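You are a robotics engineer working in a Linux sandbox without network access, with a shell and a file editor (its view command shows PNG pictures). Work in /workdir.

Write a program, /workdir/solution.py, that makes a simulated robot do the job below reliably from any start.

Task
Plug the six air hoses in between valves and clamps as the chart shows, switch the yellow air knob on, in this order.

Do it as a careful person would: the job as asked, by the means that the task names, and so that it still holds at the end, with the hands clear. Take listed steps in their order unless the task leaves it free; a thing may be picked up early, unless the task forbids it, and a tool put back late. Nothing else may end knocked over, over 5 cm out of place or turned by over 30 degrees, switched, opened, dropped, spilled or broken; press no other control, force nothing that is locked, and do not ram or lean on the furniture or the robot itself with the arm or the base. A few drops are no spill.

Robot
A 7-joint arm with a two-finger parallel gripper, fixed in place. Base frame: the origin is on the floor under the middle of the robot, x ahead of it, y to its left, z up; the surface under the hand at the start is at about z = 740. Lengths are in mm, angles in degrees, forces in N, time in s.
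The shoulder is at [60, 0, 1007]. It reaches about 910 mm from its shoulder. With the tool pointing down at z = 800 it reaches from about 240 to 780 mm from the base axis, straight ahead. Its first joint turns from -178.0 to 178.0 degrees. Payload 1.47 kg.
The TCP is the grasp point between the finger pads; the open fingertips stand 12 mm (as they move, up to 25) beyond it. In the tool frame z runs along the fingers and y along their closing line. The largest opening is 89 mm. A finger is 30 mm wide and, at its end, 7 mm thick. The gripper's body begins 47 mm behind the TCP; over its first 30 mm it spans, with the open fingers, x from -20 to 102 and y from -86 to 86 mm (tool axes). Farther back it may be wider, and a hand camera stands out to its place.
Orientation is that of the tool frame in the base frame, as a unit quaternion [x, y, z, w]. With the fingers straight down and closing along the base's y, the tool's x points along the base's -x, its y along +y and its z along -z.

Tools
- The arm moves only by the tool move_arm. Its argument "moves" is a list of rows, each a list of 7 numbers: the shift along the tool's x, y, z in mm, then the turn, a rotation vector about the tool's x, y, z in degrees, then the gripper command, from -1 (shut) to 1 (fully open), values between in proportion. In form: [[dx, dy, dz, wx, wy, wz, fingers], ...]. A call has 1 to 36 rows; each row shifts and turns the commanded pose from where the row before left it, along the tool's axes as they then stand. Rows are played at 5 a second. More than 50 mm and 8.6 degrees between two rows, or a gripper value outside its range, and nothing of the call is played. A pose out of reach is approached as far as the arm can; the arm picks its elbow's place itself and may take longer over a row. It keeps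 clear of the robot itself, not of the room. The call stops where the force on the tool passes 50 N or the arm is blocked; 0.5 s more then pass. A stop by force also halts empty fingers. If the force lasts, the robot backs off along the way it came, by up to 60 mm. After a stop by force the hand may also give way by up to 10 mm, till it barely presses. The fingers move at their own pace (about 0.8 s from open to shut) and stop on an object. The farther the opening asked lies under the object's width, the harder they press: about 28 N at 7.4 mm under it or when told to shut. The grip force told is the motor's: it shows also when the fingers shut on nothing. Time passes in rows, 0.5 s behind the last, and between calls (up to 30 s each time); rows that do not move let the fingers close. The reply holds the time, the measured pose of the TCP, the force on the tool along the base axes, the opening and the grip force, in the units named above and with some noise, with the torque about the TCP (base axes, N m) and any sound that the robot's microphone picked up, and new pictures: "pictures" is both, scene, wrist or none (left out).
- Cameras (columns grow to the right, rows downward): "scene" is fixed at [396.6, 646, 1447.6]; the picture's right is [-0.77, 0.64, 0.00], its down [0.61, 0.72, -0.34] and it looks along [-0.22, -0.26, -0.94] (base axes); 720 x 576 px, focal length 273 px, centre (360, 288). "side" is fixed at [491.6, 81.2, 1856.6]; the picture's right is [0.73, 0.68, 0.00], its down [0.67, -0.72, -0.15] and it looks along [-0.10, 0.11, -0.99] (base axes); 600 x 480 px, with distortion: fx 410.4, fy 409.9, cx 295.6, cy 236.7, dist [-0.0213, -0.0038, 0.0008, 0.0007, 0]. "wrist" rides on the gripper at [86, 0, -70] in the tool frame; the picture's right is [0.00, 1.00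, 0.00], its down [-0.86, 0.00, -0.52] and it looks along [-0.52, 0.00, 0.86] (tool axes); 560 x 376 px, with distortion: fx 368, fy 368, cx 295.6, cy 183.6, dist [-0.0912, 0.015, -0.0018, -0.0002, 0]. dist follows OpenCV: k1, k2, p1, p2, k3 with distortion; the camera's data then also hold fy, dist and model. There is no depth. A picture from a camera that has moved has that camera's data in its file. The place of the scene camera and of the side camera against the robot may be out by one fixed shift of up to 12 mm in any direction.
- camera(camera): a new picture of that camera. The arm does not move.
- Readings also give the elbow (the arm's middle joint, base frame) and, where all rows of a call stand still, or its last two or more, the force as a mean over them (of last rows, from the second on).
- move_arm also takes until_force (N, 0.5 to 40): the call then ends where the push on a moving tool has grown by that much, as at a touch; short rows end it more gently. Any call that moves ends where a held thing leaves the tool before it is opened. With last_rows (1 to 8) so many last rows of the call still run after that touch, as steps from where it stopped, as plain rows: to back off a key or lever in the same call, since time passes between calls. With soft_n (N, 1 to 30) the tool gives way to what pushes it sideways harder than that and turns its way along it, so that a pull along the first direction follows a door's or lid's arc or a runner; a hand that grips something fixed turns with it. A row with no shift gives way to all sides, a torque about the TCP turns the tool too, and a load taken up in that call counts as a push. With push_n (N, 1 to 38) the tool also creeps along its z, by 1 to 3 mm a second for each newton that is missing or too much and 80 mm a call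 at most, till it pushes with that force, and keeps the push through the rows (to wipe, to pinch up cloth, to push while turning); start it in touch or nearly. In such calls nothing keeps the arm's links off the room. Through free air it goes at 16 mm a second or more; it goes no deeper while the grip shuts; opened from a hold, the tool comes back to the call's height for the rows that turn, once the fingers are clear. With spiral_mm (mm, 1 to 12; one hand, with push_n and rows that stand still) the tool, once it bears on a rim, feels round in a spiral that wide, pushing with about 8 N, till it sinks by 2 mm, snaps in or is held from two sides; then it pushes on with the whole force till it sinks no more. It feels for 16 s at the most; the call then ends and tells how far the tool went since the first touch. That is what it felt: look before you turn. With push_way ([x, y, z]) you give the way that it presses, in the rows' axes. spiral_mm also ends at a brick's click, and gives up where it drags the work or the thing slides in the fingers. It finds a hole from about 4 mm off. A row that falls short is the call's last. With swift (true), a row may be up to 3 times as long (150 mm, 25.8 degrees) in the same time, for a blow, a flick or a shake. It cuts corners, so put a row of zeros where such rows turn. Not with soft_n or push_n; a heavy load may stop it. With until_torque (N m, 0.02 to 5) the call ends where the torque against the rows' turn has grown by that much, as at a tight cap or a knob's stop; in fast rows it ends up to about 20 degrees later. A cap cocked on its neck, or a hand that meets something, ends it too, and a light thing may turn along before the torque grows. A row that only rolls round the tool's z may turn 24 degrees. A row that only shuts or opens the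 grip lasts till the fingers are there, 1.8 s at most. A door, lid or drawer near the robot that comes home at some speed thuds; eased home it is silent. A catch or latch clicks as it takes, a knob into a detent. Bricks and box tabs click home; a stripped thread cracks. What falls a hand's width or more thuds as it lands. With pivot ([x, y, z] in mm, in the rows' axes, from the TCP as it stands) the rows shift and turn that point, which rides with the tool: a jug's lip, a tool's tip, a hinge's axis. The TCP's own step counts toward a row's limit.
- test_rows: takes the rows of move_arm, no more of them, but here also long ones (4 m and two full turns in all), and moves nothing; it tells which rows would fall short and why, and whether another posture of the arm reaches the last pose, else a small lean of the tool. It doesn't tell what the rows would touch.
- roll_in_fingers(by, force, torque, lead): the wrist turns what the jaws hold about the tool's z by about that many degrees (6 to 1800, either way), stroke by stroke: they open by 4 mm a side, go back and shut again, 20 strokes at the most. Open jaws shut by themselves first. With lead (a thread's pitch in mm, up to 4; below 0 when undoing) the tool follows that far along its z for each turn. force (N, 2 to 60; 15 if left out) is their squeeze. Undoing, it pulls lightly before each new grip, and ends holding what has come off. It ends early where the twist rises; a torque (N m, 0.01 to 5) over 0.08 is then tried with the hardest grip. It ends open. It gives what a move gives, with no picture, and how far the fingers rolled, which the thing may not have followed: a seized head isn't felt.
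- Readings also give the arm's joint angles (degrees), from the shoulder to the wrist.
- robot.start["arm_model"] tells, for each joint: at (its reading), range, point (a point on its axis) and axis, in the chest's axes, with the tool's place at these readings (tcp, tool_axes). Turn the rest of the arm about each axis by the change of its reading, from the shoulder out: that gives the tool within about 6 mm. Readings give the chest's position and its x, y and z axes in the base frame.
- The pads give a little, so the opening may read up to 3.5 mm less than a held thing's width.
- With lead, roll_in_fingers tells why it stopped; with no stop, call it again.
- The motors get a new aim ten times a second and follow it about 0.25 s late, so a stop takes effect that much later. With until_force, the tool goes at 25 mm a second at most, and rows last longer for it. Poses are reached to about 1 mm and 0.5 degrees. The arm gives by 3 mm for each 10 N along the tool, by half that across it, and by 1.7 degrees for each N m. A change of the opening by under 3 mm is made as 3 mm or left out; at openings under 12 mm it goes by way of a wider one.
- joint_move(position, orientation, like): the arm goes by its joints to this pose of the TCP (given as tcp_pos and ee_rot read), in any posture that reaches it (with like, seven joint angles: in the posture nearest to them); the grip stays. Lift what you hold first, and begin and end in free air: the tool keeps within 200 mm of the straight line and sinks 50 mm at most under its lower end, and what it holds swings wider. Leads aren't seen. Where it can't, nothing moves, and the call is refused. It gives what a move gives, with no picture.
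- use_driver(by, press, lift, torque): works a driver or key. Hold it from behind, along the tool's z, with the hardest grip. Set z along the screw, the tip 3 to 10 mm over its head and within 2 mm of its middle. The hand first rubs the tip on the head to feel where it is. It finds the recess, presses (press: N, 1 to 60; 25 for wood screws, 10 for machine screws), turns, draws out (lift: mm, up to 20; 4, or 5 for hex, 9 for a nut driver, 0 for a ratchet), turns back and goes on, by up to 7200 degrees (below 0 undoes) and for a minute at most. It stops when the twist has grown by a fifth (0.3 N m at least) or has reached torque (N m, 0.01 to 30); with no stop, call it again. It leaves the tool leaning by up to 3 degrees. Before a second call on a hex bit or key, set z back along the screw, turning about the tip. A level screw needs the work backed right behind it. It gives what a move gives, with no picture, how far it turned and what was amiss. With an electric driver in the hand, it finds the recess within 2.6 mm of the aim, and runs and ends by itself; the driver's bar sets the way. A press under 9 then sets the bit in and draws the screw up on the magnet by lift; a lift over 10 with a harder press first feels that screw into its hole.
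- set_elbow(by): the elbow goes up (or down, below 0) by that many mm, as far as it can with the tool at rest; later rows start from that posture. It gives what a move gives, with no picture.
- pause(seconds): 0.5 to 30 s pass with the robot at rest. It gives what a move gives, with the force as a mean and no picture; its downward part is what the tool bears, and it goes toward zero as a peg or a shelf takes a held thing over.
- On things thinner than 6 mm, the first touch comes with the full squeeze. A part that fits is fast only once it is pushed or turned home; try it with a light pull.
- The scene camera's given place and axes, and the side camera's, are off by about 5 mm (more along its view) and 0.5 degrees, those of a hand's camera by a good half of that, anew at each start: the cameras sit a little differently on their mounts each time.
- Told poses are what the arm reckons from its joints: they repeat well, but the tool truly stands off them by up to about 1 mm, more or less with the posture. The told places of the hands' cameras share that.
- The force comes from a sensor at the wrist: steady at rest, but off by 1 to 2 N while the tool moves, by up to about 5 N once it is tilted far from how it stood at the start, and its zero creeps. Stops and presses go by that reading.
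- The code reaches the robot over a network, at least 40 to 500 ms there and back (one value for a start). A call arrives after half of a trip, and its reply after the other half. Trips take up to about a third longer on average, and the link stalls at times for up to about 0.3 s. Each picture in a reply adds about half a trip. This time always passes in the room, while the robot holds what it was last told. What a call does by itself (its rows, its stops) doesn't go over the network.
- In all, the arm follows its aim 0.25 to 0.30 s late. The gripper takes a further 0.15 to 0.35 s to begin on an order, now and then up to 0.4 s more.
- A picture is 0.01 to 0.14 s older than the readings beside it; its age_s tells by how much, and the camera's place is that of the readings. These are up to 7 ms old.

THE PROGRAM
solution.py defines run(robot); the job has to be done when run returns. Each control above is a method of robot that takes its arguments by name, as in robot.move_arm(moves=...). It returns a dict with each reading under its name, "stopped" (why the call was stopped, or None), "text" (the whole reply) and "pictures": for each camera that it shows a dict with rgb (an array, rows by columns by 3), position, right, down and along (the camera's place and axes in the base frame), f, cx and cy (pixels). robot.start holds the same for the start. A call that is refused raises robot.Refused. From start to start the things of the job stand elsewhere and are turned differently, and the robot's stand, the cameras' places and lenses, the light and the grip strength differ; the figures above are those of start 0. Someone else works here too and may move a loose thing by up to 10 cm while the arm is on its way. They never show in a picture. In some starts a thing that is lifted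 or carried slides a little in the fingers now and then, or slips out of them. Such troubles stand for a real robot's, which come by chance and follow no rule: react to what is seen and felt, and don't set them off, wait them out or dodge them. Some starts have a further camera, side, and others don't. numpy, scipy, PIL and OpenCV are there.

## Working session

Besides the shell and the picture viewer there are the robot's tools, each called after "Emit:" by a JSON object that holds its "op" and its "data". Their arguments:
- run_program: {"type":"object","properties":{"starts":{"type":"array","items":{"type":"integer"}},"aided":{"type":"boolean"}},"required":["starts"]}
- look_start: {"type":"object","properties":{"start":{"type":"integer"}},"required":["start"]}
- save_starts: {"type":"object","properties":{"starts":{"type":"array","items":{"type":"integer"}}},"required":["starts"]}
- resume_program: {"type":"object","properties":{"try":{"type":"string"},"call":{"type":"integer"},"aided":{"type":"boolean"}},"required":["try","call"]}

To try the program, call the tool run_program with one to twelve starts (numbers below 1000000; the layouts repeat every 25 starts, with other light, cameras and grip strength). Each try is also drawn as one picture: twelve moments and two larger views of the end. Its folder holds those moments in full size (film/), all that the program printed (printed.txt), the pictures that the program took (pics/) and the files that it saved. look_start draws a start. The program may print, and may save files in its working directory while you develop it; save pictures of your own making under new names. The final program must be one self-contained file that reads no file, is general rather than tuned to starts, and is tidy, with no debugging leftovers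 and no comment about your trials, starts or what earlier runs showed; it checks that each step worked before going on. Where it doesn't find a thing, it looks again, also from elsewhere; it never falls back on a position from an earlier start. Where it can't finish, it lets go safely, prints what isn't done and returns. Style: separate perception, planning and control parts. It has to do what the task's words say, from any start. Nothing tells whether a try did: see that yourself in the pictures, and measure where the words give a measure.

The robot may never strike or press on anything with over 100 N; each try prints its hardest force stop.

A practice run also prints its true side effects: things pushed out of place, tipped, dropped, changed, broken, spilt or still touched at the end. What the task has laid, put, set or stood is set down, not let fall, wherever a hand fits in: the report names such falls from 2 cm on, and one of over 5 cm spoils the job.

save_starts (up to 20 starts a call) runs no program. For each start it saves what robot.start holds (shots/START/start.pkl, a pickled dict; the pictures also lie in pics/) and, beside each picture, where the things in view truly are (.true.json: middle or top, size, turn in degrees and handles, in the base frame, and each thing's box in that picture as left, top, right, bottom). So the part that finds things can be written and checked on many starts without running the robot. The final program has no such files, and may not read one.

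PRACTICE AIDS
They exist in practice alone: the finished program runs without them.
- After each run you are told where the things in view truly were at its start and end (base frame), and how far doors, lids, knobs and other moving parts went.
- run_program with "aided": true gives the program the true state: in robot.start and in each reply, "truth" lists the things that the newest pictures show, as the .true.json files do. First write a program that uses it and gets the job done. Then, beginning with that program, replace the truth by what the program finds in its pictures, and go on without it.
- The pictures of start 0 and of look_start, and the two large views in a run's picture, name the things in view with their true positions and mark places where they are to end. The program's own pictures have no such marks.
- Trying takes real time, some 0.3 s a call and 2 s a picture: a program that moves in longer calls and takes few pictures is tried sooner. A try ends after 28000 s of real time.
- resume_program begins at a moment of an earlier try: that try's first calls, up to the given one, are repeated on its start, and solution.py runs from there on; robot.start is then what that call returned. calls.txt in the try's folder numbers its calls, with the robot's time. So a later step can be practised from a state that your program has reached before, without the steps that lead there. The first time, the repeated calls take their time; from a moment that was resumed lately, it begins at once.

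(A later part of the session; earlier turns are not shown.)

```bash
cd /workdir/src; cat e_plans.py
```

```text
def grip_for(slant, depth):
    """A plug as it lies in the fingers, slanting towards the camera's side.

    One corner of the fingertips reaches past the plug's axis by the depth; the other stays behind
    the collar's face, so that it clears the port.
    """
    s, c = np.sin(np.radians(slant)), np.cos(np.radians(slant))
    axis, under = np.array([s, 0, c]), np.array([-c, 0, s])
    corner = np.array([-15.0, 0, fingertip_z(PLUG_WIDTH)])
    return Plug(corner - depth * under - (3.5 - 30 * s) * axis, axis)


BENCH_GRIP = grip_for(36, 6.5)
FIRM_GRIP = grip_for(36, 11)
LOOSE_END_GRIPS = [(0.0, FIRM_GRIP), (4.0, grip_for(30, 11)), (4.0, grip_for(42, 11)),
                   (15.0, BENCH_GRIP)]
OPENING = 28.0
TWIST = 7.0
LIFT = 330.0
HEADINGS = range(0, 360, 15)
OWN_LEG = 12
SLACK_SPAN = 250.0
HANGING_ANGLE = 63.0


def holding_pose(grip, plug, forward):
    """The tool's pose that has a plug in this grip, with the fingers leaning forward past it."""
    def axes(axis, beyond):
        beyond = unit(beyond - (beyond @ axis) * axis)
        return np.column_stack([axis, beyond, np.cross(axis, beyond)])

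    R = axes(plug.axis, forward) @ axes(grip.axis, UP).T
    return Pose(plug.centre - R @ grip.centre, R)


def finger_room(pose, opening, beads):
    """How far the open fingers keep from the beads on their way down to a pose."""
    points = np.stack([pose.raised(height).to_local(beads[:, :3]) for height in (0, 6)])
    return (box_distance(points, finger_boxes(opening)) - beads[:, 3]).min()


def tangle_cost(hose):
    """How badly a hose may catch on others when it is lifted by its first plug.

    It comes free best when it lies on top nearest to its bend, and the crossed leg trails.
    """
    if not hose.crossed:
        return 0.0
    middle = len(hose.line) // 2
    above = min(hose.crossed, key=lambda crossing: abs(crossing[0] - middle))[1]
    if all(clearly > 0 for _, clearly in hose.crossed):
        return 5.0
    held_leg = np.mean([place for place, _ in hose.crossed]) < middle
    return 20.0 + 200.0 * (above < 0) + 100.0 * held_leg


@dataclass
class Take:
    """A way to take a hose and lift it."""
    hose: Hose
    pose: Pose
    opening: float
    width: float
    from_bench: bool = True
    port: tuple = None
    top: Pose = None
    posture: np.ndarray = None

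    def lead_in(self, room):
        hover = backed_off(self.pose, 50).raised(15 * self.from_bench)
        return [room.above(hover.raised(30)), hover]


def plan_lift(room, take, near):
    """Add to a take where it lifts the hose, and the posture; returns its cost and last posture."""
    if not np.isfinite(room.brushing([take.pose.raised(3)], take.opening)[0]):
        return None
    u, v, _ = room.panel.to_local((take.hose.line[0] + take.hose.line.mean(axis=0)) / 2)
    heights = [LIFT] if take.from_bench else [LIFT + 170, LIFT + 80, LIFT]
    for height, inward in itertools.product(heights, (0, 60, 120)):
        over = room.place(max(u, -90), v, take.pose.p[2] + height)
        take.top = Pose(over - inward * heading(bearing(over)), take.pose.R)
        found = best_posture(room, take.lead_in(room) + [take.pose, take.pose.raised(80), take.top],
                             near)
        if found:
            take.posture = found[1]
            return found[0] + 0.1 * inward, found[2]
    return None


def plan_pick(room, ends, beads, near):
    """The best of some (cost, hose) to take by its first plug in the grip for plugging; or None."""
    options = []
    for cost, hose in ends:
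        take = Take(hose, holding_pose(BENCH_GRIP, hose.plugs[0], -UP), OPENING, PLUG_WIDTH)
        if (hose.untwisted and tangle_cost(hose) < 10 and finger_room(take.pose, OPENING, beads) > 1
                and (lift := plan_lift(room, take, near))):
            options.append((cost + lift[0] + tangle_cost(hose), take))
    return min(options, key=lambda option: option[0])[1] if options else None


def pinch_pose(spot, towards, lean, bench):
    """Fingers round a spot, just over the bench, leaning this way with the camera on top."""
    s, c = np.sin(np.radians(lean)), np.cos(np.radians(lean))
    x, z = c * towards + s * UP, s * towards - c * UP
    height = spot[2] - bench - 1
    inward = min(15.0, height / (2 * s + 1e-6))
    held = [inward - 15, 0, fingertip_z(PLUG_WIDTH) - (height - inward * s) / c]
    R = np.column_stack([x, np.cross(z, x), z])
    return Pose(spot - R @ held, R)


def pinch_options(room, hose, beads):
    """Ways to take a hose by its first plug or leg: (cost, take, the plug if the leg were stiff)."""
    plug, bench = hose.plugs[0], room.panel.p[2] + BENCH_Z
    spots = [(0.0, plug.at(-8), plug, PLUG_WIDTH)]
    for k in (3, 5, 7, 10, 13, 17):
        along = unit(hose.line[k - 1] - hose.line[k + 1])
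        ahead = PLUG_TIP + k * HOSE_LENGTH / (len(hose.line) - 1)
        spots.append((25.0 + k, hose.line[k], Plug(hose.line[k] + ahead * along, along),
                      2 * HOSE_RADIUS))
    options = []
    for (cost, spot, stiff, width), skew, sense, lean in itertools.product(
            spots, (0, -20, 20, -35, 35), (1, -1), (0, 20, 35)):
        take = Take(hose, pinch_pose(spot, turn(UP, skew) @ stiff.axis * sense, lean, bench),
                    width + 11 + 0.45 * abs(skew), width)
        if (lean or not skew) and finger_room(take.pose, take.opening, beads) > 1:
            options.append((cost + 0.6 * abs(skew) + 0.2 * lean, take, stiff))
    return options


def stub_hose(plug):
    """A hose of which only one plug is known."""
    return Hose((plug,), plug.at(np.linspace(-PLUG_TIP, -50, 5)))


def stray_options(room, plug):
    """Ways to pinch a plug that lies or stands anyhow, or its hose: (cost, take, plug)."""
    hose, options = stub_hose(plug), []
    leans = [(0, 0)] + list(itertools.product((20, 35, 50), HEADINGS[::2]))
    for (cost, station, width), (lean, angle), flip, aside in itertools.product(
            ((0, -9, PLUG_WIDTH), (25, -32, 2 * HOSE_RADIUS)), leans, (1, -1), (-9, 0, 9)):
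        z = room.way(angle, lean)
        y = flip * unit(np.cross(z, plug.axis))
        R = np.column_stack([np.cross(y, z), y, z])
        pose = Pose(plug.at(station) - R @ [aside, 0, fingertip_z(width) - 6], R)
        if abs(z @ plug.axis) < 0.87 and abs(y[2]) < 0.4:
            options.append((cost + 0.3 * lean + abs(aside), Take(hose, pose, width + 12, width, False)))
    return [(cost + brushed, take, plug) for cost, take in options if np.isfinite(
        brushed := room.brushing([take.pose.raised(1.5), backed_off(take.pose, 30)], take.opening).max())]


# How a hose comes to lie when it is lowered by a plug: along that plug, and towards the other leg.
LAID_HOSE = along_line(np.array([[25.0, 0], [-100, 0], [-160, 10], [-185, 45], [-160, 80],
                                 [-100, 95], [25, 115]]), np.arange(0, 6.01, 0.1))


def laying_places(room, hose, half, others):
    """Where to lay a hose's first plug so that it is easy to pick: (cost, plug), best first."""
    places = []
    for u, v, off in itertools.product(range(-100, 151, 25), range(225, 551, 25),
                                       (0, 20, -20, 40, -40, 60, -60, 80, -80)):
        centre = room.place(u, half * v, LYING_Z)
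        angle = bearing(centre - SHOULDER) + off
        line = centre + LAID_HOSE @ [heading(angle), heading(angle + 90 * hose.side)]
        local = room.panel.to_local(line)
        if (local[:, 0].min() < BENCH_FRONT + 10 or local[-1, 0] < BENCH_FRONT + 60
                or room.open_distance(line + 40 * UP).min() < 30):
            continue
        apart = distance(line[:, None], others[:, :3]).min(axis=1, initial=100.0)
        if apart[:7].min() > 26:
            cost = (1.5 * np.sum(apart < 15) + 25 * (apart[-3:].min() < 30) + 0.15 * abs(off)
                    + 0.1 * abs(distance(centre[:2], SHOULDER[:2]) - 520))
            places.append((cost, Plug(centre, heading(angle))))
    return sorted(places, key=lambda place: place[0])


def plan_laying(room, take, stiff, places, near):
    """Where the hand sets down the plug of a take: (cost, pose, posture) or None."""
    grip = stiff.to_local(take.pose)
    for cost, plug in places[:200:4]:
        down, pick = (holding_pose(hold, plug, -UP) for hold in (grip, BENCH_GRIP))
        if take.from_bench:
            down = take.pose.turned(turn(UP, bearing(plug.axis) - bearing(stiff.axis)), stiff.centre)
            down = down.shifted(plug.centre - stiff.centre)
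        lowest = down.to_world(hand_points(take.width, 200)[0])[:, 2].min()
        down = down.raised(room.panel.p[2] + BENCH_Z + 1 - lowest)
        if room.reach_cost(down.raised(LIFT)) + room.reach_cost(pick) < 70 and np.isfinite(
                room.brushing([down.raised(3), pick.raised(3)], OPENING).sum()):
            found = best_posture(room, [down.raised(LIFT), down], near)
            if found and best_posture(room, [pick, pick.raised(LIFT)], near):
                return cost + found[0], down, found[1]
    return None


def plan_fetch(room, options, beads, half, near):
    """The best of some (cost, take, plug) to lay a hose on a half of the bench where it can be picked.

    Returns the take, and the pose and posture for laying it down; or None.
    """
    plans, places = [], {}
    for cost, take, stiff in sorted(options, key=lambda option: option[0]):
        if plans and (len(plans) > 3 or cost > min(plan[0] for plan in plans) - 30):
            break
        lift = plan_lift(room, take, near)
        if lift is None:
            continue
        if id(take.hose) not in places:
            own = bench_beads([take.hose], take.hose.plugs)
            others = beads[distance(beads[:, None], own).min(axis=1) > 0.1]
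            places[id(take.hose)] = laying_places(room, take.hose, half, others)
        laying = plan_laying(room, take, stiff, places[id(take.hose)], lift[1])
        if laying:
            plans.append((cost + lift[0] + laying[0], take, *laying[1:]))
    return min(plans, key=lambda plan: plan[0])[1:] if plans else None


def bench_beads(hoses, plugs):
    return np.vstack([np.empty((0, 4))] + [hose_beads(hose.line) for hose in hoses]
                     + [plug_beads(plug) for plug in plugs])


def approach_costs(room, poses, beads=()):
    """For each pose at a plug, the cost of getting there and away again."""
    costs = room.brushing([pose.raised(2) for pose in poses], OPENING, beads)
    for k in np.nonzero(costs < 300)[0]:
        way = densified([poses[k], *room.way_out(poses[k])], 45)
        costs[k] = (max(costs[k], *room.brushing(way[1:], OPENING, beads))
                    + max(room.reach_cost(way[0]), room.reach_cost(way[-1])) / 2)
    return costs


def seating_options(room, grip, port, first=None):
    """Ways to put a plug into a port, given the hose's first port if that is in: (cost, pose)."""
    plug = room.seated_plug(port)
    own = arch_beads(room.seated_plug(first), plug)[:-OWN_LEG] if first else ()
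    poses = [holding_pose(grip, plug, room.way(angle)) for angle in HEADINGS]
    twisted = sum(room.brushing([pose.turned(turn(UP, angle), plug.centre).raised(2)
                                 for pose in poses], PLUG_WIDTH) for angle in (TWIST, -TWIST))
    costs = approach_costs(room, poses, own)
    return [(cost, pose) for cost, other, pose in zip(costs, twisted, poses)
            if np.isfinite(cost + other)]


def second_seatings(room, first, port, grips=LOOSE_END_GRIPS):
    """A hose's second port, and for each grip the ways to put its plug in."""
    return port, [(grip, [(cost + extra, seat)
                          for cost, seat in seating_options(room, grip, port, first)])
                  for extra, grip in grips]


def unplugging_options(room, port):
    """Ways to take a hose by its plug in a port: (cost, take, plug)."""
    plug = room.seated_plug(port)
    poses = [holding_pose(FIRM_GRIP, plug, room.way(angle)) for angle in HEADINGS]
    costs = approach_costs(room, poses, room.loose_arches[port][OWN_LEG:])
    return [(cost, Take(stub_hose(plug), pose, OPENING, PLUG_WIDTH, False, port), plug)
            for cost, pose in zip(costs, poses) if np.isfinite(cost)]


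def carrying_ways(room, plug, first, port):
    """The best ways round a hose's first port for its second plug: {angle swept: [(cost, places)]}."""
    anchor = room.seated_plug(first)
    ends = np.array([plug.centre, room.seated_plug(port).centre]) - anchor.centre
    start, shares, ways = bearing(ends[0]), np.linspace(0, 1, 13), {}
    short = wrapped(bearing(ends[1]) - start)
    sweeps = [sweep for sweep in (short, short - 360 * np.sign(short)) if abs(sweep) < 230]
    for sweep, out, up in itertools.product(sweeps, (0, 35, 70, -35), (55, 110, 170, 230)):
        radii = np.linspace(*np.hypot(*ends.T[:2]), len(shares)) + out * np.sin(np.pi * shares)
        if not out or 55 < radii[len(radii) // 2] <= radii.max() < 225:
            heights = np.sqrt(np.clip(SLACK_SPAN ** 2 - radii ** 2, 55 ** 2, up ** 2))
            places = [anchor.centre + radius * heading(start + share * sweep) + height * UP
                      for share, radius, height in zip(shares, radii, heights)]
            pressed = max(room.pressing(anchor, Plug(place, -UP)) for place in places)
            cost = 0.7 * pressed + 0.1 * (abs(out) + up) + 0.2 * abs(sweep)
            ways.setdefault(sweep, []).append((cost, places))
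    return {sweep: sorted(found, key=lambda way: way[0])[:6] for sweep, found in ways.items()}


@dataclass(eq=False)
class Transfer:
    """A way to bring a hose's loose plug to its port."""
    cost: float
    grip: Plug
    take: Pose
    seat: Pose
    places: list
    yaws: tuple
    posture: np.ndarray = None

    def path(self):
        carry = [holding_pose(self.grip, Plug(place, -UP), heading(yaw))
                 for place, yaw in zip(self.places, np.linspace(*self.yaws, len(self.places)))]
        return [self.take, *carry, self.seat]


def transfer_options(room, plug, first, grip, seatings, ways):
    """Transfers in one grip, in groups that differ only in their way through the air.

    Twisting the hose or turning the hand far costs extra.
    """
    own = arch_beads(room.seated_plug(first), plug)[:-OWN_LEG]
    tilt = turn(np.cross(-UP, plug.axis), angle_between(-UP, plug.axis))
    takes = [holding_pose(grip, plug, tilt @ heading(yaw)) for yaw in HEADINGS]
    groups = []
    for cost, take, yaw in zip(approach_costs(room, takes, own), takes, HEADINGS):
        for (extra, seat), sweep in itertools.product(seatings, ways):
            twist = wrapped(bearing(seat.R[:, 2]) - yaw - sweep)
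            total = cost + extra + 0.2 * max(abs(twist) - 45, 0) + 0.1 * abs(sweep + twist)
            if np.isfinite(total):
                groups.append([Transfer(total + detour, grip, take, seat, places,
                                        (yaw, yaw + sweep + twist)) for detour, places in ways[sweep]])
    return groups


def plan_transfer(room, plug, first, seatings, near, limit=600.0, patience=60):
    """The best transfer for a loose plug, given the port and each grip's seatings; or None."""
    port, by_grip = seatings
    ways, best = carrying_ways(room, plug, first, port), None
    groups = [group for grip, seats in by_grip
              for group in transfer_options(room, plug, first, grip, seats, ways)]
    for group in sorted(groups, key=lambda group: group[0].cost)[:patience]:
        if group[0].cost + 20 > limit:
            break
        for option in group:
            brushed = room.brushing(densified(option.path(), 60)[1:-1], PLUG_WIDTH).max()
            option.cost += brushed
            if brushed < 5:
                break
        option = min(group[:group.index(option) + 1], key=lambda other: other.cost)
        path = room.way_out(option.take)[::-1] + option.path() + room.way_out(option.seat)
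        found = best_posture(room, path, near) if option.cost + 20 < limit else None
        if found and option.cost + found[0] / 3 < limit:
            option.cost, option.posture = option.cost + found[0] / 3, found[1]
            best, limit = option, option.cost
    return best


@dataclass
class Placing:
    """A way to put in a hose's first plug.

    The hose comes down a little aside, so that its free plug touches open ground and is then
    dragged to where it stands.
    """
    cost: float
    ports: tuple
    seat: Pose
    aside: np.ndarray
    landing: Plug
    posture: np.ndarray = None

    def way_in(self, room):
        over = self.seat.shifted(self.aside)
        return [room.above(over.raised(360)), over.raised(240), over.raised(70), self.seat.raised(50)]


def landing_cost(room, spots):
    """How likely a plug that comes down at one of these spots is to meet something."""
    u, v, _ = room.panel.to_local(spots).T
    tall = [box for box in PANEL_PARTS if box[5] > 760]
    space = np.minimum.reduce([box_distance(np.column_stack([u, v, 0 * u + 765]), tall),
                               u - BENCH_FRONT, CHART_FOOT - u])
    return 200 * ramp(space, 30, 0).mean()


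def placing_for(room, ports, seat, side):
    """The placing that goes with a way to seat the first plug and the side on which the hose hangs."""
    held, angle = room.seated_plug(ports[0]), bearing(seat.R[:, 2]) - side * HANGING_ANGLE
    spots = np.array([held.centre + reach * heading(angle + off)
                      for reach in (66, 54, 78) for off in (0, -22, 22)])
    cost, off = min((landing_cost(room, spots + 18 * heading(angle + off)) + 0.1 * abs(off), off)
                    for off in (0, 45, -45, 90, -90))
    u, v, _ = room.panel.to_local(spots[0] + 18 * heading(angle + off))
    floor = 750 if box_distance(np.array([u, v, 745]), PANEL_PARTS[:1]) < 0 else BENCH_Z
    placing = Placing(cost, ports, seat, 32 * heading(angle + off),
                      Plug(room.place(u, v, floor + PLUG_TIP), -UP))
    placing.cost += (room.brushing(densified(placing.way_in(room)[1:], 50), PLUG_WIDTH).max()
                     + 0.5 * room.pressing(held, placing.landing))
    return placing


def plan_placings(room, ports, near):
    """The best placing for each side (1 or -1) on which the hose may lie when it is picked."""
    options, seconds, best = [], {}, {}
    for order in (ports, ports[::-1]):
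        seconds[order] = second_seatings(room, *order, LOOSE_END_GRIPS[:1])
        for (cost, seat), side in itertools.product(
                seating_options(room, BENCH_GRIP, order[0]), (1, -1)):
            placing = placing_for(room, order, seat, side)
            placing.cost += cost
            options.append((side, placing))
    for side, placing in sorted(options, key=lambda option: option[1].cost)[:24]:
        limit = min([other.cost + 80 * (its != side) for its, other in best.items()], default=500)
        path = placing.way_in(room) + [placing.seat] + room.way_out(placing.seat)
        if placing.cost + 50 < limit and (found := best_posture(room, path, near)):
            rest = plan_transfer(room, placing.landing, placing.ports[0], seconds[placing.ports],
                                 found[2], limit - placing.cost, 15)
            if rest:
                placing.cost, placing.posture = placing.cost + rest.cost, found[1]
                best[side] = placing
    return best


def plan_order(chart):
    """The pairs of ports by the hoses' names, in an order that keeps the later ports within reach.

    The middle clamp comes first, and a blue hose before the longer red one that arches past it.
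    """
    links = sorted(chart.items(), key=lambda link: (abs(CLAMPS[link[1]]), -CLAMPS[link[1]]))
    return {f"the {colour} hose {valve}-{clamp}": ((valve, colour), (clamp, colour))
            for group in (links[:2], links[2:]) for colour in ("blue", "red")
            for valve, clamp in group}


def plan_exits(room, pose, opening):
    """Ways from a plug into open air that differ in where they rise, the clearest first."""
    exits = []
    for back, aside in itertools.product((70, 120, 170), (0, 40, -40)):
        out = backed_off(pose, back).shifted(aside * pose.R[:, 1])
        way = [backed_off(pose, 40), out, room.above(out)]
        cost = (room.brushing(densified(way, 45), opening).max() + room.reach_cost(out) / 2
                + 0.3 * (back + abs(aside)))
        exits.append((cost, way))
    return [way for cost, way in sorted(exits, key=lambda way: way[0]) if np.isfinite(cost)]


def plan_knob(room, angle, near):
    """Poses that hold the knob's handle and turn it from an angle to on: (poses, posture) or None."""
    top, options = room.panel.to_world(KNOB), []
    for flip, lean in itertools.product((0, 180), (0, 15, -15, 30, -30)):
        upright = pinch_pose(top - 7 * UP, room.way(angle + flip), 0, top[2] - 15)
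        hold = upright.turned(turn(upright.R[:, 1], lean), top - 7 * UP)
        poses = [hold.turned(turn(UP, part), top) for part in np.linspace(0, 93 - angle, 8)]
        ends = [room.above(pose.raised(40)) for pose in (poses[0], poses[-1])]
        brushed = room.brushing([pose.raised(z) for pose in poses for z in (25, 80)], OPENING).max()
        found = best_posture(room, [ends[0], *poses, ends[1]], near)
        if found:
            options.append((brushed + 0.3 * abs(lean) + found[0], poses, found[1]))
    return min(options, key=lambda option: option[0])[1:] if options else None
```

```bash
cd /workdir/src; cat f_control.py
```

```text
# =================================================================================================
# Control
# =================================================================================================

# Rounds of places at which a plug feels for its port: (along the fingers' lean, aside).
PROBES = (((1.5, 0), (4.5, 0), (-1.5, 0)),
          ((0, 0), (3, 0), (7, 0), (-4, 0), (1.5, 2.5), (1.5, -2.5)),
          ((1.5, 0), (5, 2), (5, -2), (-2, 2), (-2, -2), (10, 0), (-7, 0)))


class Setback(Exception):
    """A step did not work."""


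class Refusal(Setback):
    """The arm cannot get to a posture from where it is."""


class DeadEnd(Setback):
    """Trying the same step again would not help."""


class Arm:
    """Moves the hand, keeps the latest readings and takes the wrist camera's pictures."""

    def __init__(self, robot):
        self.robot = robot
        self.mount, self.white, self.panel = np.zeros(6), np.ones(3), None
        self.sounds = ""
        self.note(robot.start)
        self.opening, self.tare = self.gap, self.force

    def note(self, reply):
        self.reply = reply
        self.pose = Pose(np.array(reply["tcp_pos"], float),
                         Rotation.from_quat(reply["ee_rot"]).as_matrix())
        self.joints = np.array(reply["joint angles"], float)
        self.force = np.array(reply["contact_force"], float)
        self.gap = float(reply["finger_gap"])
        self.sounds += str(reply.get("heard") or "")

    def heard(self, sound):
        """Whether there was such a sound since this was last asked."""
        before, self.sounds = self.sounds, self.sounds.replace(sound, "")
        return before != self.sounds

    @property
    def holding(self):
        return self.opening == 0 and self.gap > 2

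    def rows(self, poses, step, spin):
        path = densified([self.pose] + poses, step, spin)
        grip = float(np.clip(2 * self.opening / FULL_GAP - 1, -1, 1))
        return [[*a.to_local(b.p).tolist(), *(a.turn_to(b) @ a.R).tolist(), grip]
                for a, b in zip(path, path[1:])] or [[0.0] * 6 + [grip]]

    def play(self, poses, step=40.0, spin=8.0, **options):
        """Move through poses; tell whether the arm was stopped on the way."""
        rows = self.rows(poses, step, spin)
        for first in range(0, len(rows), 36):
            self.note(self.robot.move_arm(moves=rows[first:first + 36], **options))
            if self.reply["stopped"]:
                return True
        return False

    def go(self, *poses, step=40.0, spin=8.0, opening=None, **options):
        """Move through poses, which nothing should hinder."""
        self.opening = self.opening if opening is None else opening
        if self.play(list(poses), step, spin, **options):
            raise Setback(f"the arm was stopped: {self.reply['stopped']}")
        missed = np.linalg.norm(self.pose.turn_to(poses[-1]))
        if distance(self.pose.p, poses[-1].p) > 10 or missed > 4:
            raise Setback("the arm fell short")

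    def creep(self, *poses):
        """Move through poses near the hoses, so gently that catching on one pulls no plug out."""
        self.go(*poses, step=20, spin=6, until_force=6)

    def feel(self, pose, force, step=2.0):
        """Move towards a pose till the tool meets a force; tell whether it did."""
        return self.play([pose], step, until_force=force)

    def set_fingers(self, opening):
        self.opening = opening
        self.play([])

    def wait(self, seconds):
        self.note(self.robot.pause(seconds=seconds))

    def swing(self, posture, splits=3):
        """Go to a posture by the joints, in parts where the whole is too much."""
        origins, axes = link_frames(posture)
        if not (splits and swings_wide(self.joints, posture)):
            try:
                self.note(self.robot.joint_move(
                    position=origins[6].tolist(), like=posture.tolist(),
                    orientation=Rotation.from_matrix(axes[6]).as_quat().tolist()))
            except self.robot.Refused as refusal:
                if not splits:
                    raise Refusal(f"a joint move was refused: {refusal}") from refusal
            else:
                if self.reply["stopped"]:
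                    raise Setback(f"the arm was stopped: {self.reply['stopped']}")
                return
        self.swing((self.joints + posture) / 2, splits - 1)
        self.swing(posture, splits - 1)

    def travel_to(self, room, posture, held=None):
        route = (plan_route(room, self.joints, posture, held)
                 or plan_route(room, self.joints, posture))
        if route is None:
            raise Refusal("no way through open air")
        for via in route:
            self.swing(via)

    def shut_on(self, width):
        """Shut the fingers, and check that they hold something this wide."""
        self.set_fingers(0.0)
        if not width - 3.6 < self.gap < width + 3:
            raise Setback(f"the fingers shut to {self.gap:.0f} mm instead of {width:.0f} mm")

    def reach_round(self, pose):
        """Bring the open fingers round something, gently."""
        if distance(self.pose.p, pose.p) > 35:
            self.go(self.pose.towards(pose, 1 - 30 / distance(self.pose.p, pose.p)), step=15)
        self.feel(pose, 4, step=4)
        if distance(self.pose.p, pose.p) > 4:
            raise Setback("the fingers met something")

    def settle_on_bench(self, pose):
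        """Lower the fingers round something till they almost touch the bench.

        Returns how much higher than expected the thing lies.
        """
        self.go(pose.raised(14))
        self.feel(pose.raised(-4), 3)
        height = self.pose.p[2] - pose.p[2]
        if height > 2.5:
            raise Setback("the fingers came down on something")
        self.go(pose.raised(height + 1.2))
        return height + 2.5

    def touch_port(self, seat, along, aside):
        """Touch a port lightly with the held plug; returns how far the hand stays over its seat."""
        aim = seat.shifted(along * leaning(seat) + aside * seat.R[:, 1])
        self.go(self.pose.raised(max(aim.p[2] + 16 - self.pose.p[2], 0)), aim.raised(17), step=15)
        self.tare = self.force
        self.feel(aim.raised(9), 3, step=0.5)
        return self.pose.p[2] - aim.p[2]

    def enter_port(self, seat, port):
        """Find the port's hole by light touches, and work the plug into it.

        A hard touch beside the hole would swivel the plug between the pads.
        """
        self.go(seat.raised(24), step=15)
        for offsets in PROBES:
            heights = {}
            for offset in offsets:
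                heights[offset] = self.touch_port(seat, *offset)
                if heights[offset] < max(11.5, max(heights.values()) - 1.6):
                    break
            deepest = min(heights, key=heights.get)
            if heights[deepest] < heights[offset] - 0.2:
                self.touch_port(seat, *deepest)
            self.bear(4, self.pose)
            for along, push, about in ((0, 5, None), (0, 8, None), (0, 9, port), (-2, 9, port),
                                       (2, 9, port)):
                self.bear(push, seat.shifted(along * leaning(seat)), about)
                if self.pose.p[2] - seat.p[2] < 8.5:
                    return
            self.ease()
        raise Setback("the plug did not find its port")

    def bear(self, push, seat, about=None):
        """Step towards pushing down with a force, and twist to and fro about a point.

        The hand gives way along its closing line. Across that it keeps over the seat, since the
        plug could swivel between the pads.
        """
        force, forward, side = self.force - self.tare, leaning(seat), seat.R[:, 1]
        shift = (0.25 * (force @ side) * side - np.clip(0.6 * (push - force[2]), -5, 5) * UP
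                 + (0.1 * force + 0.7 * (seat.p - self.pose.p)) @ forward * forward)
        aim = Pose(self.pose.p + shift, seat.R)
        twists = [] if about is None else [TWIST, -TWIST, 0]
        self.play([aim] + [aim.turned(turn(UP, angle), about) for angle in twists], spin=4)

    def push_home(self, seat, port):
        """Press the plug ever harder, twisting it so that it does not bind; tell if it snapped in."""
        self.heard("snap")
        self.bear(10, seat)
        for along, push in ((0, 16), (0, 19), (-2, 17), (2, 17), (0, 22), (-3.5, 19), (3.5, 19),
                            (0, 25)):
            for about in (None, port):
                self.bear(push, seat.shifted(along * leaning(seat)), about)
                if self.heard("snap"):
                    return True
        return False

    def ease(self):
        """Take the push off the held plug."""
        for _ in range(3):
            if abs(self.force[2] - self.tare[2]) > 4:
                self.bear(2, self.pose)

    def holds_fast(self):
        """Try the held plug with a light pull."""
        low = self.pose
        self.feel(low.raised(7), 4, step=0.7)
        fast = self.pose.p[2] - low.p[2] < 5.5
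        self.go(low, step=2)
        return fast

    def pull_out(self, port):
        """Draw the held plug out of its port."""
        seat, self.tare = self.pose, self.force
        for pull, about in itertools.product((10, 14, 18, 22, 26), (None, None, port)):
            self.bear(-pull, seat, about)
            if self.heard("pop") or self.pose.p[2] - seat.p[2] > 12:
                return
        self.ease()
        raise Setback("the plug did not come out")

    def look(self):
        view = View(self.robot.camera(camera="wrist")["pictures"]["wrist"], self.pose, self.gap)
        view.correct(self.mount, self.white, self.panel)
        return view
```

```bash
cd /workdir/src; cat g_job.py
```

```text
# =================================================================================================
# The job
# =================================================================================================

MOST_TRIES = 9


class Job:
    def __init__(self, robot):
        self.arm = Arm(robot)
        self.overviews = {name: View(picture) for name, picture in robot.start["pictures"].items()}
        self.room = None
        self.last_seen = {}
        self.placings = {}
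        self.failures = Counter()
        self.hoses, self.air_on = {}, False

    def look_from(self, poses):
        """A picture from the easiest of some (penalty, pose), or None if none can be reached."""
        for posture in best_viewpoints(self.room, poses, self.arm.joints)[:3]:
            try:
                self.arm.travel_to(self.room, posture)
            except Refusal:
                continue
            return self.arm.look()
        return None

    def look_down_at(self, u, v, z, reach, rolls):
        room = self.room
        return self.look_from([
            (tilt + 10 * k, looking_pose(room.place(u, v, z), room.way(0, tilt), reach,
                                         room.way(roll)))
            for k, roll in enumerate(rolls) for tilt in (0, 10, 20, 30)])

    def find_panel(self):
        """Find the panel, and learn from it how the wrist camera is set."""
        cameras = [view.eye.p for name, view in self.overviews.items() if name != "wrist"]
        guesses = sorted(map(guess_panel, self.overviews.values()), key=lambda guess: -guess[0])
        sweep = [panel_frame(*(500 * heading(angle)), angle) for angle in (0, 45, -45)]
        for guess in [frame for _, frame in guesses] + sweep:
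            room = self.room = Room(guess, cameras)
            views = [self.look_down_at(20, 0, 790, 380, (-60, 60, -120, 120))]
            if views[0] is None:
                continue
            guess = guess_panel(views[0])[1]
            if len(find_rings(views[0], guess)) < 6:
                continue
            room.panel = fit_panel(views, guess)[0]
            self.arm.white = plate_white(views[0], room.panel)
            for side in (1, -1):
                views.append(self.look_from([
                    (abs(angle - 90) / 3, looking_pose(room.place(10, 0, 790), room.way(
                        -side * angle, 25), 250, room.way(-side * angle)))
                    for angle in (45, 60, 75, 90)]))
            room.panel, self.arm.mount = fit_panel([view for view in views if view], room.panel)
            self.arm.panel = room.panel
            return
        raise Setback("the panel was not found")

    def find_chart(self):
        room = self.room
        for v, reach in ((130, 430), (40, 480), (220, 480), (130, 370)):
            view = self.look_from([
                (0, looking_pose(room.place(250, v, 880), room.way(0, tilt), reach, sense * UP))
                for sense in (1, -1) for tilt in (45, 55)])
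            if view and (chart := read_chart(view, room.panel)):
                return chart
        raise Setback("the chart could not be read")

    def half_of(self, colour):
        """On which side of the panel (1 or -1 along v) the hoses of a colour belong."""
        def tint(side):
            area = level_grid(self.room.panel, np.arange(-200.0, 150, 3),
                              side * np.arange(210.0, 480, 3), LYING_Z)
            return sum(view.sample(view.maps[colour], area).sum()
                       for view in self.overviews.values())

        return max((1, -1), key=tint)

    def loose_hoses(self, colour):
        """How many hoses of a colour are in no port."""
        started = [*self.room.loose_arches, *(ports[0] for ports in self.room.arches)]
        return len(VALVES) - sum(tint == colour for _, tint in started)

    def survey_bench(self, colour):
        """Look for the hoses of a colour beside the panel; returns them and all plugs seen."""
        half, best = self.half_of(colour), ([], [])
        spots = [(u, half * v) for u, v in ((0, 275), (-40, 380), (-130, 290), (130, 290),
                                            (0, 190), (0, 470), (0, -275))]
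        for k, (u, v) in enumerate(self.last_seen.get(colour, []) + spots):
            view = self.look_down_at(u, v, LYING_Z, 460, -np.sign(v) * np.array([90, 70, 110]))
            found = find_hoses(view, colour, self.room.panel) if view else best
            if (len(found[0]), len(found[1])) > (len(best[0]), len(best[1])):
                best, self.last_seen[colour] = found, [(u, v)]
            if len(best[0]) >= min(self.loose_hoses(colour), len(VALVES) if k < 3 else 1):
                break
        return best

    def remember(self, colour, points):
        """Aim the next look for a colour's hoses at these points, clear of the fingers."""
        local = self.room.panel.to_local(points)
        u, v, _ = (local.min(axis=0) + local.max(axis=0)) / 2
        self.last_seen[colour] = [(u, v - 65 * np.sign(v))]

    def look_round(self, place, views, reach=410):
        """Add to some pictures of a place one from another side."""
        view = self.look_from(side_views(self.room, place, views, reach))
        return views + [view] if view else views

    def survey_panel(self):
        views = []
        for _ in range(3):
            views = self.look_round(self.room.place(20, 0, 800), views, 440)
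        return views

    def find_strays(self, colour, hoses):
        """The loose plugs of a colour on and near the panel that belong to none of these hoses."""
        room, known = self.room, bench_beads([], [plug for hose in hoses for plug in hose.plugs])
        plugs = find_loose_plugs(self.survey_panel(), colour, room.panel, room.seated,
                                 (BENCH_FRONT, 270, -215, 215, 700, 1000))
        return [plug for _, plug in plugs if distance(known[:, :3], plug.centre).min(initial=99) > 12]

    def grasp(self, colour, take):
        """Take hold of a hose and lift it; returns its first plug in the tool's frame."""
        arm, room, plug, pose = self.arm, self.room, take.hose.plugs[0], take.pose
        arm.travel_to(room, take.posture)
        arm.go(take.lead_in(room)[-1], opening=take.opening)
        if take.from_bench and take.width == PLUG_WIDTH:
            seen, fit = fit_plug([arm.look()], colour, plug, room.panel, (0.02, 0.02, 5, 0.01, 1))
            if fit < 0.55 or distance(seen.centre, plug.centre) > 8:
                raise Setback("the hose is not where it was seen")
            swing = turn(UP, bearing(seen.axis) - bearing(plug.axis))
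            pose = pose.turned(swing, plug.centre).shifted((seen.centre - plug.centre) * [1, 1, 0])
            plug = seen
        if take.from_bench:
            plug = Plug(plug.centre + arm.settle_on_bench(pose) * UP, plug.axis)
        else:
            arm.reach_round(pose)
        arm.shut_on(take.width)
        held = plug.to_local(arm.pose)
        if take.port:
            arm.pull_out(plug.centre)
            room.unseat(take.port)
        if take.from_bench:
            arm.go(pose.raised(60), take.top, step=22)
        else:
            arm.creep(pose.raised(80), take.top)
        return held

    def set_down(self, pose, opening):
        arm = self.arm
        arm.go(pose.raised(30), step=22)
        arm.feel(pose.raised(-4), 3, step=3.5)
        arm.set_fingers(opening)
        arm.go(self.room.above(arm.pose.raised(90)))

    def fetch(self, colour, options, hoses, plugs):
        """Lay a hose where it can be picked, by the best of some ways to take it; tell if one did."""
        plan = plan_fetch(self.room, options, bench_beads(hoses, plugs), self.half_of(colour),
                          self.arm.joints)
        if plan:
            take, down, posture = plan
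            self.remember(colour, np.vstack([down.p] + [hose.line for hose in hoses]))
            self.arm.travel_to(self.room, posture, self.grasp(colour, take))
            self.set_down(down, take.width + 14)
        return plan is not None

    def choose_take(self, colour, placings):
        """A way to pick a hose for plugging, once one has been moved to allow it where need be."""
        room = self.room
        least = min(placing.cost for placing in placings.values())
        for moved in range(5):
            hoses, plugs = self.survey_bench(colour)
            if len(hoses) < self.loose_hoses(colour):
                strays = self.find_strays(colour, hoses) or ([] if hoses else plugs)
                options = [option for plug in strays[:4] for option in stray_options(room, plug)]
                if self.fetch(colour, options, hoses, plugs):
                    continue
            beads = bench_beads(hoses, plugs)
            ends = [(placings[end.side].cost - least if end.side in placings else 100.0, end)
                    for hose in hoses for end in (hose, hose.reversed())]
            suited = [(cost, end) for cost, end in ends
                      if cost < 15 + 25 * moved and end.side in placings]
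            if take := plan_pick(room, suited, beads, self.arm.joints):
                return take
            options = [(cost + extra + tangle_cost(end), take, stiff) for cost, end in ends
                       for extra, take, stiff in pinch_options(room, end, beads)]
            if not self.fetch(colour, options, hoses, plugs):
                raise Setback(f"no {colour} hose can be taken" if hoses else f"no {colour} hose was found")
        raise Setback(f"no {colour} hose came to lie so that it can be picked")

    def seat_plug(self, colour, port, grip, seat):
        """Put the plug that is held over its port into it."""
        arm, room = self.arm, self.room
        seen, fit = fit_held_plug(arm.look(), colour, grip, room.panel)
        if fit < 0.5:
            raise Setback("the plug does not lie well in the fingers")
        home = room.seated_plug(port)
        seat = holding_pose(seen, home, leaning(seat))
        arm.enter_port(seat, home.centre)
        snapped = arm.push_home(seat, home.centre)
        deep = arm.pose.p[2] - seat.p[2] < 2
        arm.ease()
        if deep and not snapped:
            arm.set_fingers(OPENING)
            seat = holding_pose(FIRM_GRIP, home, leaning(seat))
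            arm.reach_round(seat.raised(5))
            arm.shut_on(PLUG_WIDTH)
            snapped = arm.push_home(seat, home.centre)
            arm.ease()
        if not (snapped or deep and arm.holds_fast()):
            raise Setback("the plug did not go home")

    def withdraw(self):
        """Let go and get into open air, by another way if the hand catches on a hose."""
        arm = self.arm
        arm.set_fingers(max(arm.opening, OPENING))
        if self.room.air_around(arm.joints) > 0:
            return
        start = arm.pose
        for way in plan_exits(self.room, start, arm.opening)[:5]:
            try:
                return arm.creep(*way)
            except Setback:
                passed = [pose for pose in way[:-1] if pose.p[2] < arm.pose.p[2] - 5]
                arm.play(passed[::-1] or way[:1], step=15)
        arm.play([self.room.above(arm.pose.raised(30))], step=15)

    def plug_in_first(self, colour, ports):
        arm, room, state = self.arm, self.room, (ports, frozenset(self.room.seated))
        if state not in self.placings:
            self.placings[state] = plan_placings(room, ports, arm.joints)
        if not self.placings[state]:
            raise Setback("the ports cannot be reached")
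        take = self.choose_take(colour, self.placings[state])
        placing = self.placings[state][take.hose.side]
        grip = pinched(self.grasp(colour, take))
        way, first = placing.way_in(room), placing.ports[0]
        try:
            found = best_posture(room, way + [placing.seat] + room.way_out(placing.seat), arm.joints)
            arm.travel_to(room, found[1] if found else placing.posture, grip)
            arm.go(way[1], step=22)
            arm.wait(2)
            arm.go(*way[2:], step=12)
            self.seat_plug(colour, first, grip, placing.seat)
        except Setback:
            if arm.holding:
                arm.creep(arm.pose.raised(20), *(pose for pose in way[::-1]
                                                 if pose.p[2] > arm.pose.p[2] + 20))
                arm.travel_to(room, plan_lift(room, take, arm.joints)[1], grip)
                self.set_down(take.pose, OPENING)
            raise
        room.seat_first(first, placing.landing)
        self.withdraw()

    def find_loose_end(self, colour, first):
        """The free plug of the hose that is plugged into a port, and the pictures taken of it.

        The hose is too stiff to let that plug lie flat, as those on the bench do.
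        """
        room, (u, v, _) = self.room, PORTS[first]
        likely = room.loose_arches[first][-1, :3] - PLUG_TIP * UP
        views = self.look_round(likely, self.look_round(likely, []))
        for reach in (190, 250, 320):
            views = self.look_round(likely, views, 410 + max(reach - 210, 0))
            zone = (u - reach, u + reach, v - reach, v + reach, 700, 1000)
            found = find_loose_plugs(views, colour, room.panel, room.seated, zone, on_bench=False)
            if found:
                return max(found, key=lambda pair: pair[0] - distance(pair[1].centre, likely) / 800)[1], views
        raise DeadEnd("the loose plug was not found")

    def unplug(self, colour, first):
        """Pull out a hose that has one plug in, and lay it on the bench for a new beginning."""
        hoses, plugs = self.survey_bench(colour)
        if not self.fetch(colour, unplugging_options(self.room, first), hoses, plugs):
            raise Setback("the hose cannot be taken out again")

    def plug_in_second(self, colour, first, port, limit):
        arm, room = self.arm, self.room
        plug, views = self.find_loose_end(colour, first)
        room.seat_first(first, plug)
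        plan = plan_transfer(room, plug, first, second_seatings(room, first, port), arm.joints, limit)
        if plan is None:
            raise DeadEnd("the loose plug stands where it cannot be taken")
        arm.travel_to(room, plan.posture)
        arm.go(backed_off(plan.take), opening=OPENING, step=25)
        plug, fit = fit_plug(views + [arm.look()], colour, plug, room.panel)
        if fit < 0.55:
            raise Setback("the loose plug is not where it was seen")
        take, carry = holding_pose(plan.grip, plug, plan.take.R[:, 2]), plan.path()[1:-1]
        arm.reach_round(take)
        arm.shut_on(PLUG_WIDTH)
        grip = pinched(plug.to_local(arm.pose))
        try:
            arm.creep(*carry, plan.seat.raised(50))
            self.seat_plug(colour, port, grip, plan.seat)
        except Setback:
            if arm.holding:
                reached = np.argmin([distance(pose.p, arm.pose.p) for pose in carry])
                arm.play([arm.pose.raised(25), *carry[reached::-1]], step=15, spin=6)
                arm.feel(take.raised(-4), 3, step=3.5)
            raise
        room.seat_second(first, port)
        self.withdraw()

    def recover(self):
        """Set down what the hand may still hold, and get clear."""
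        arm = self.arm
        if arm.holding:
            arm.feel(arm.pose.raised(BENCH_Z - arm.pose.p[2]), 3, step=5)
        self.withdraw()

    def attempt(self, name, step, *arguments):
        """Try a step; after a setback get clear, or give up if it has failed too often."""
        try:
            return step(*arguments)
        except Setback as setback:
            print(f"Setback at {name}: {setback}")
            self.failures[name] += 1
            self.recover()
            if self.failures[name] >= MOST_TRIES:
                raise
            return setback

    def connect(self, name, ports):
        """Plug in a hose from wherever it is, and start it anew if its second plug will not go in."""
        room, colour = self.room, ports[0][1]
        if not room.seated.intersection(ports):
            self.attempt(name, self.plug_in_first, colour, ports)
            return
        first, second = sorted(ports, key=room.seated.__contains__, reverse=True)
        for _ in range(3):
            setback = self.attempt(name, self.plug_in_second, colour, first, second,
                                   320 + 50 * self.failures[name])
            if setback is None or second in room.seated:
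                return
            if isinstance(setback, DeadEnd):
                break
        self.attempt(name, self.unplug, colour, first)

    def check_plugs(self):
        """Look whether all plugs are still in, and forget those that are not."""
        room, views = self.room, self.survey_panel()
        gone = [port for port in sorted(room.seated)
                if any(shows_no_plug(view, room.seated_plug(port)) for view in views)]
        for port in gone:
            room.unseat(port)
        if gone:
            raise Setback(f"no plug shows in {gone}")

    def read_knob(self):
        for u, v in ((0, 0), (-30, -30), (30, -30)):
            view = self.look_down_at(KNOB[0] + u, KNOB[1] + v, KNOB[2], 300, (90, 45, 135, 180))
            angle = knob_angle(view, self.room.panel) if view else None
            if angle is not None:
                return angle
        raise Setback("the knob was not seen")

    def switch_on(self):
        arm, room = self.arm, self.room
        for _ in range(3):
            angle = self.read_knob()
            if angle > 80:
                return
            plan = plan_knob(room, angle if angle > 8 else 0.0, arm.joints)
            if plan is None:
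                raise Setback("the knob cannot be reached")
            poses, posture = plan
            arm.travel_to(room, posture)
            arm.go(poses[0].raised(40), opening=OPENING, step=30)
            arm.reach_round(poses[0])
            arm.shut_on(KNOB_WIDTH)
            arm.play(poses[1:], spin=3, until_torque=0.8)
            arm.set_fingers(OPENING)
            arm.creep(arm.pose.raised(40), room.above(arm.pose.raised(40)))
        raise Setback("the knob did not turn")

    def open_hoses(self):
        """The hoses that are not in yet, one that has been begun first."""
        seated = self.room.seated if self.room else set()
        return sorted((name for name, ports in self.hoses.items() if not seated.issuperset(ports)),
                      key=lambda name: seated.isdisjoint(self.hoses[name]))

    def do(self):
        self.find_panel()
        self.hoses = plan_order(self.find_chart())
        while not self.air_on:
            while names := self.open_hoses():
                self.connect(names[0], self.hoses[names[0]])
                if self.arm.heard("pop") or not self.open_hoses():
                    self.attempt("the check", self.check_plugs)
            self.air_on = self.attempt("the air knob", self.switch_on) is None


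def run(robot):
    job = Job(robot)
    try:
        job.do()
        print("Done: six hoses are plugged in and the air is on.")
    except Setback as setback:
        undone = job.open_hoses() if job.hoses else ["all six hoses"]
        print(f"Gave up, as {setback}. Not done: {', '.join(undone + ['the air knob'])}.")
```

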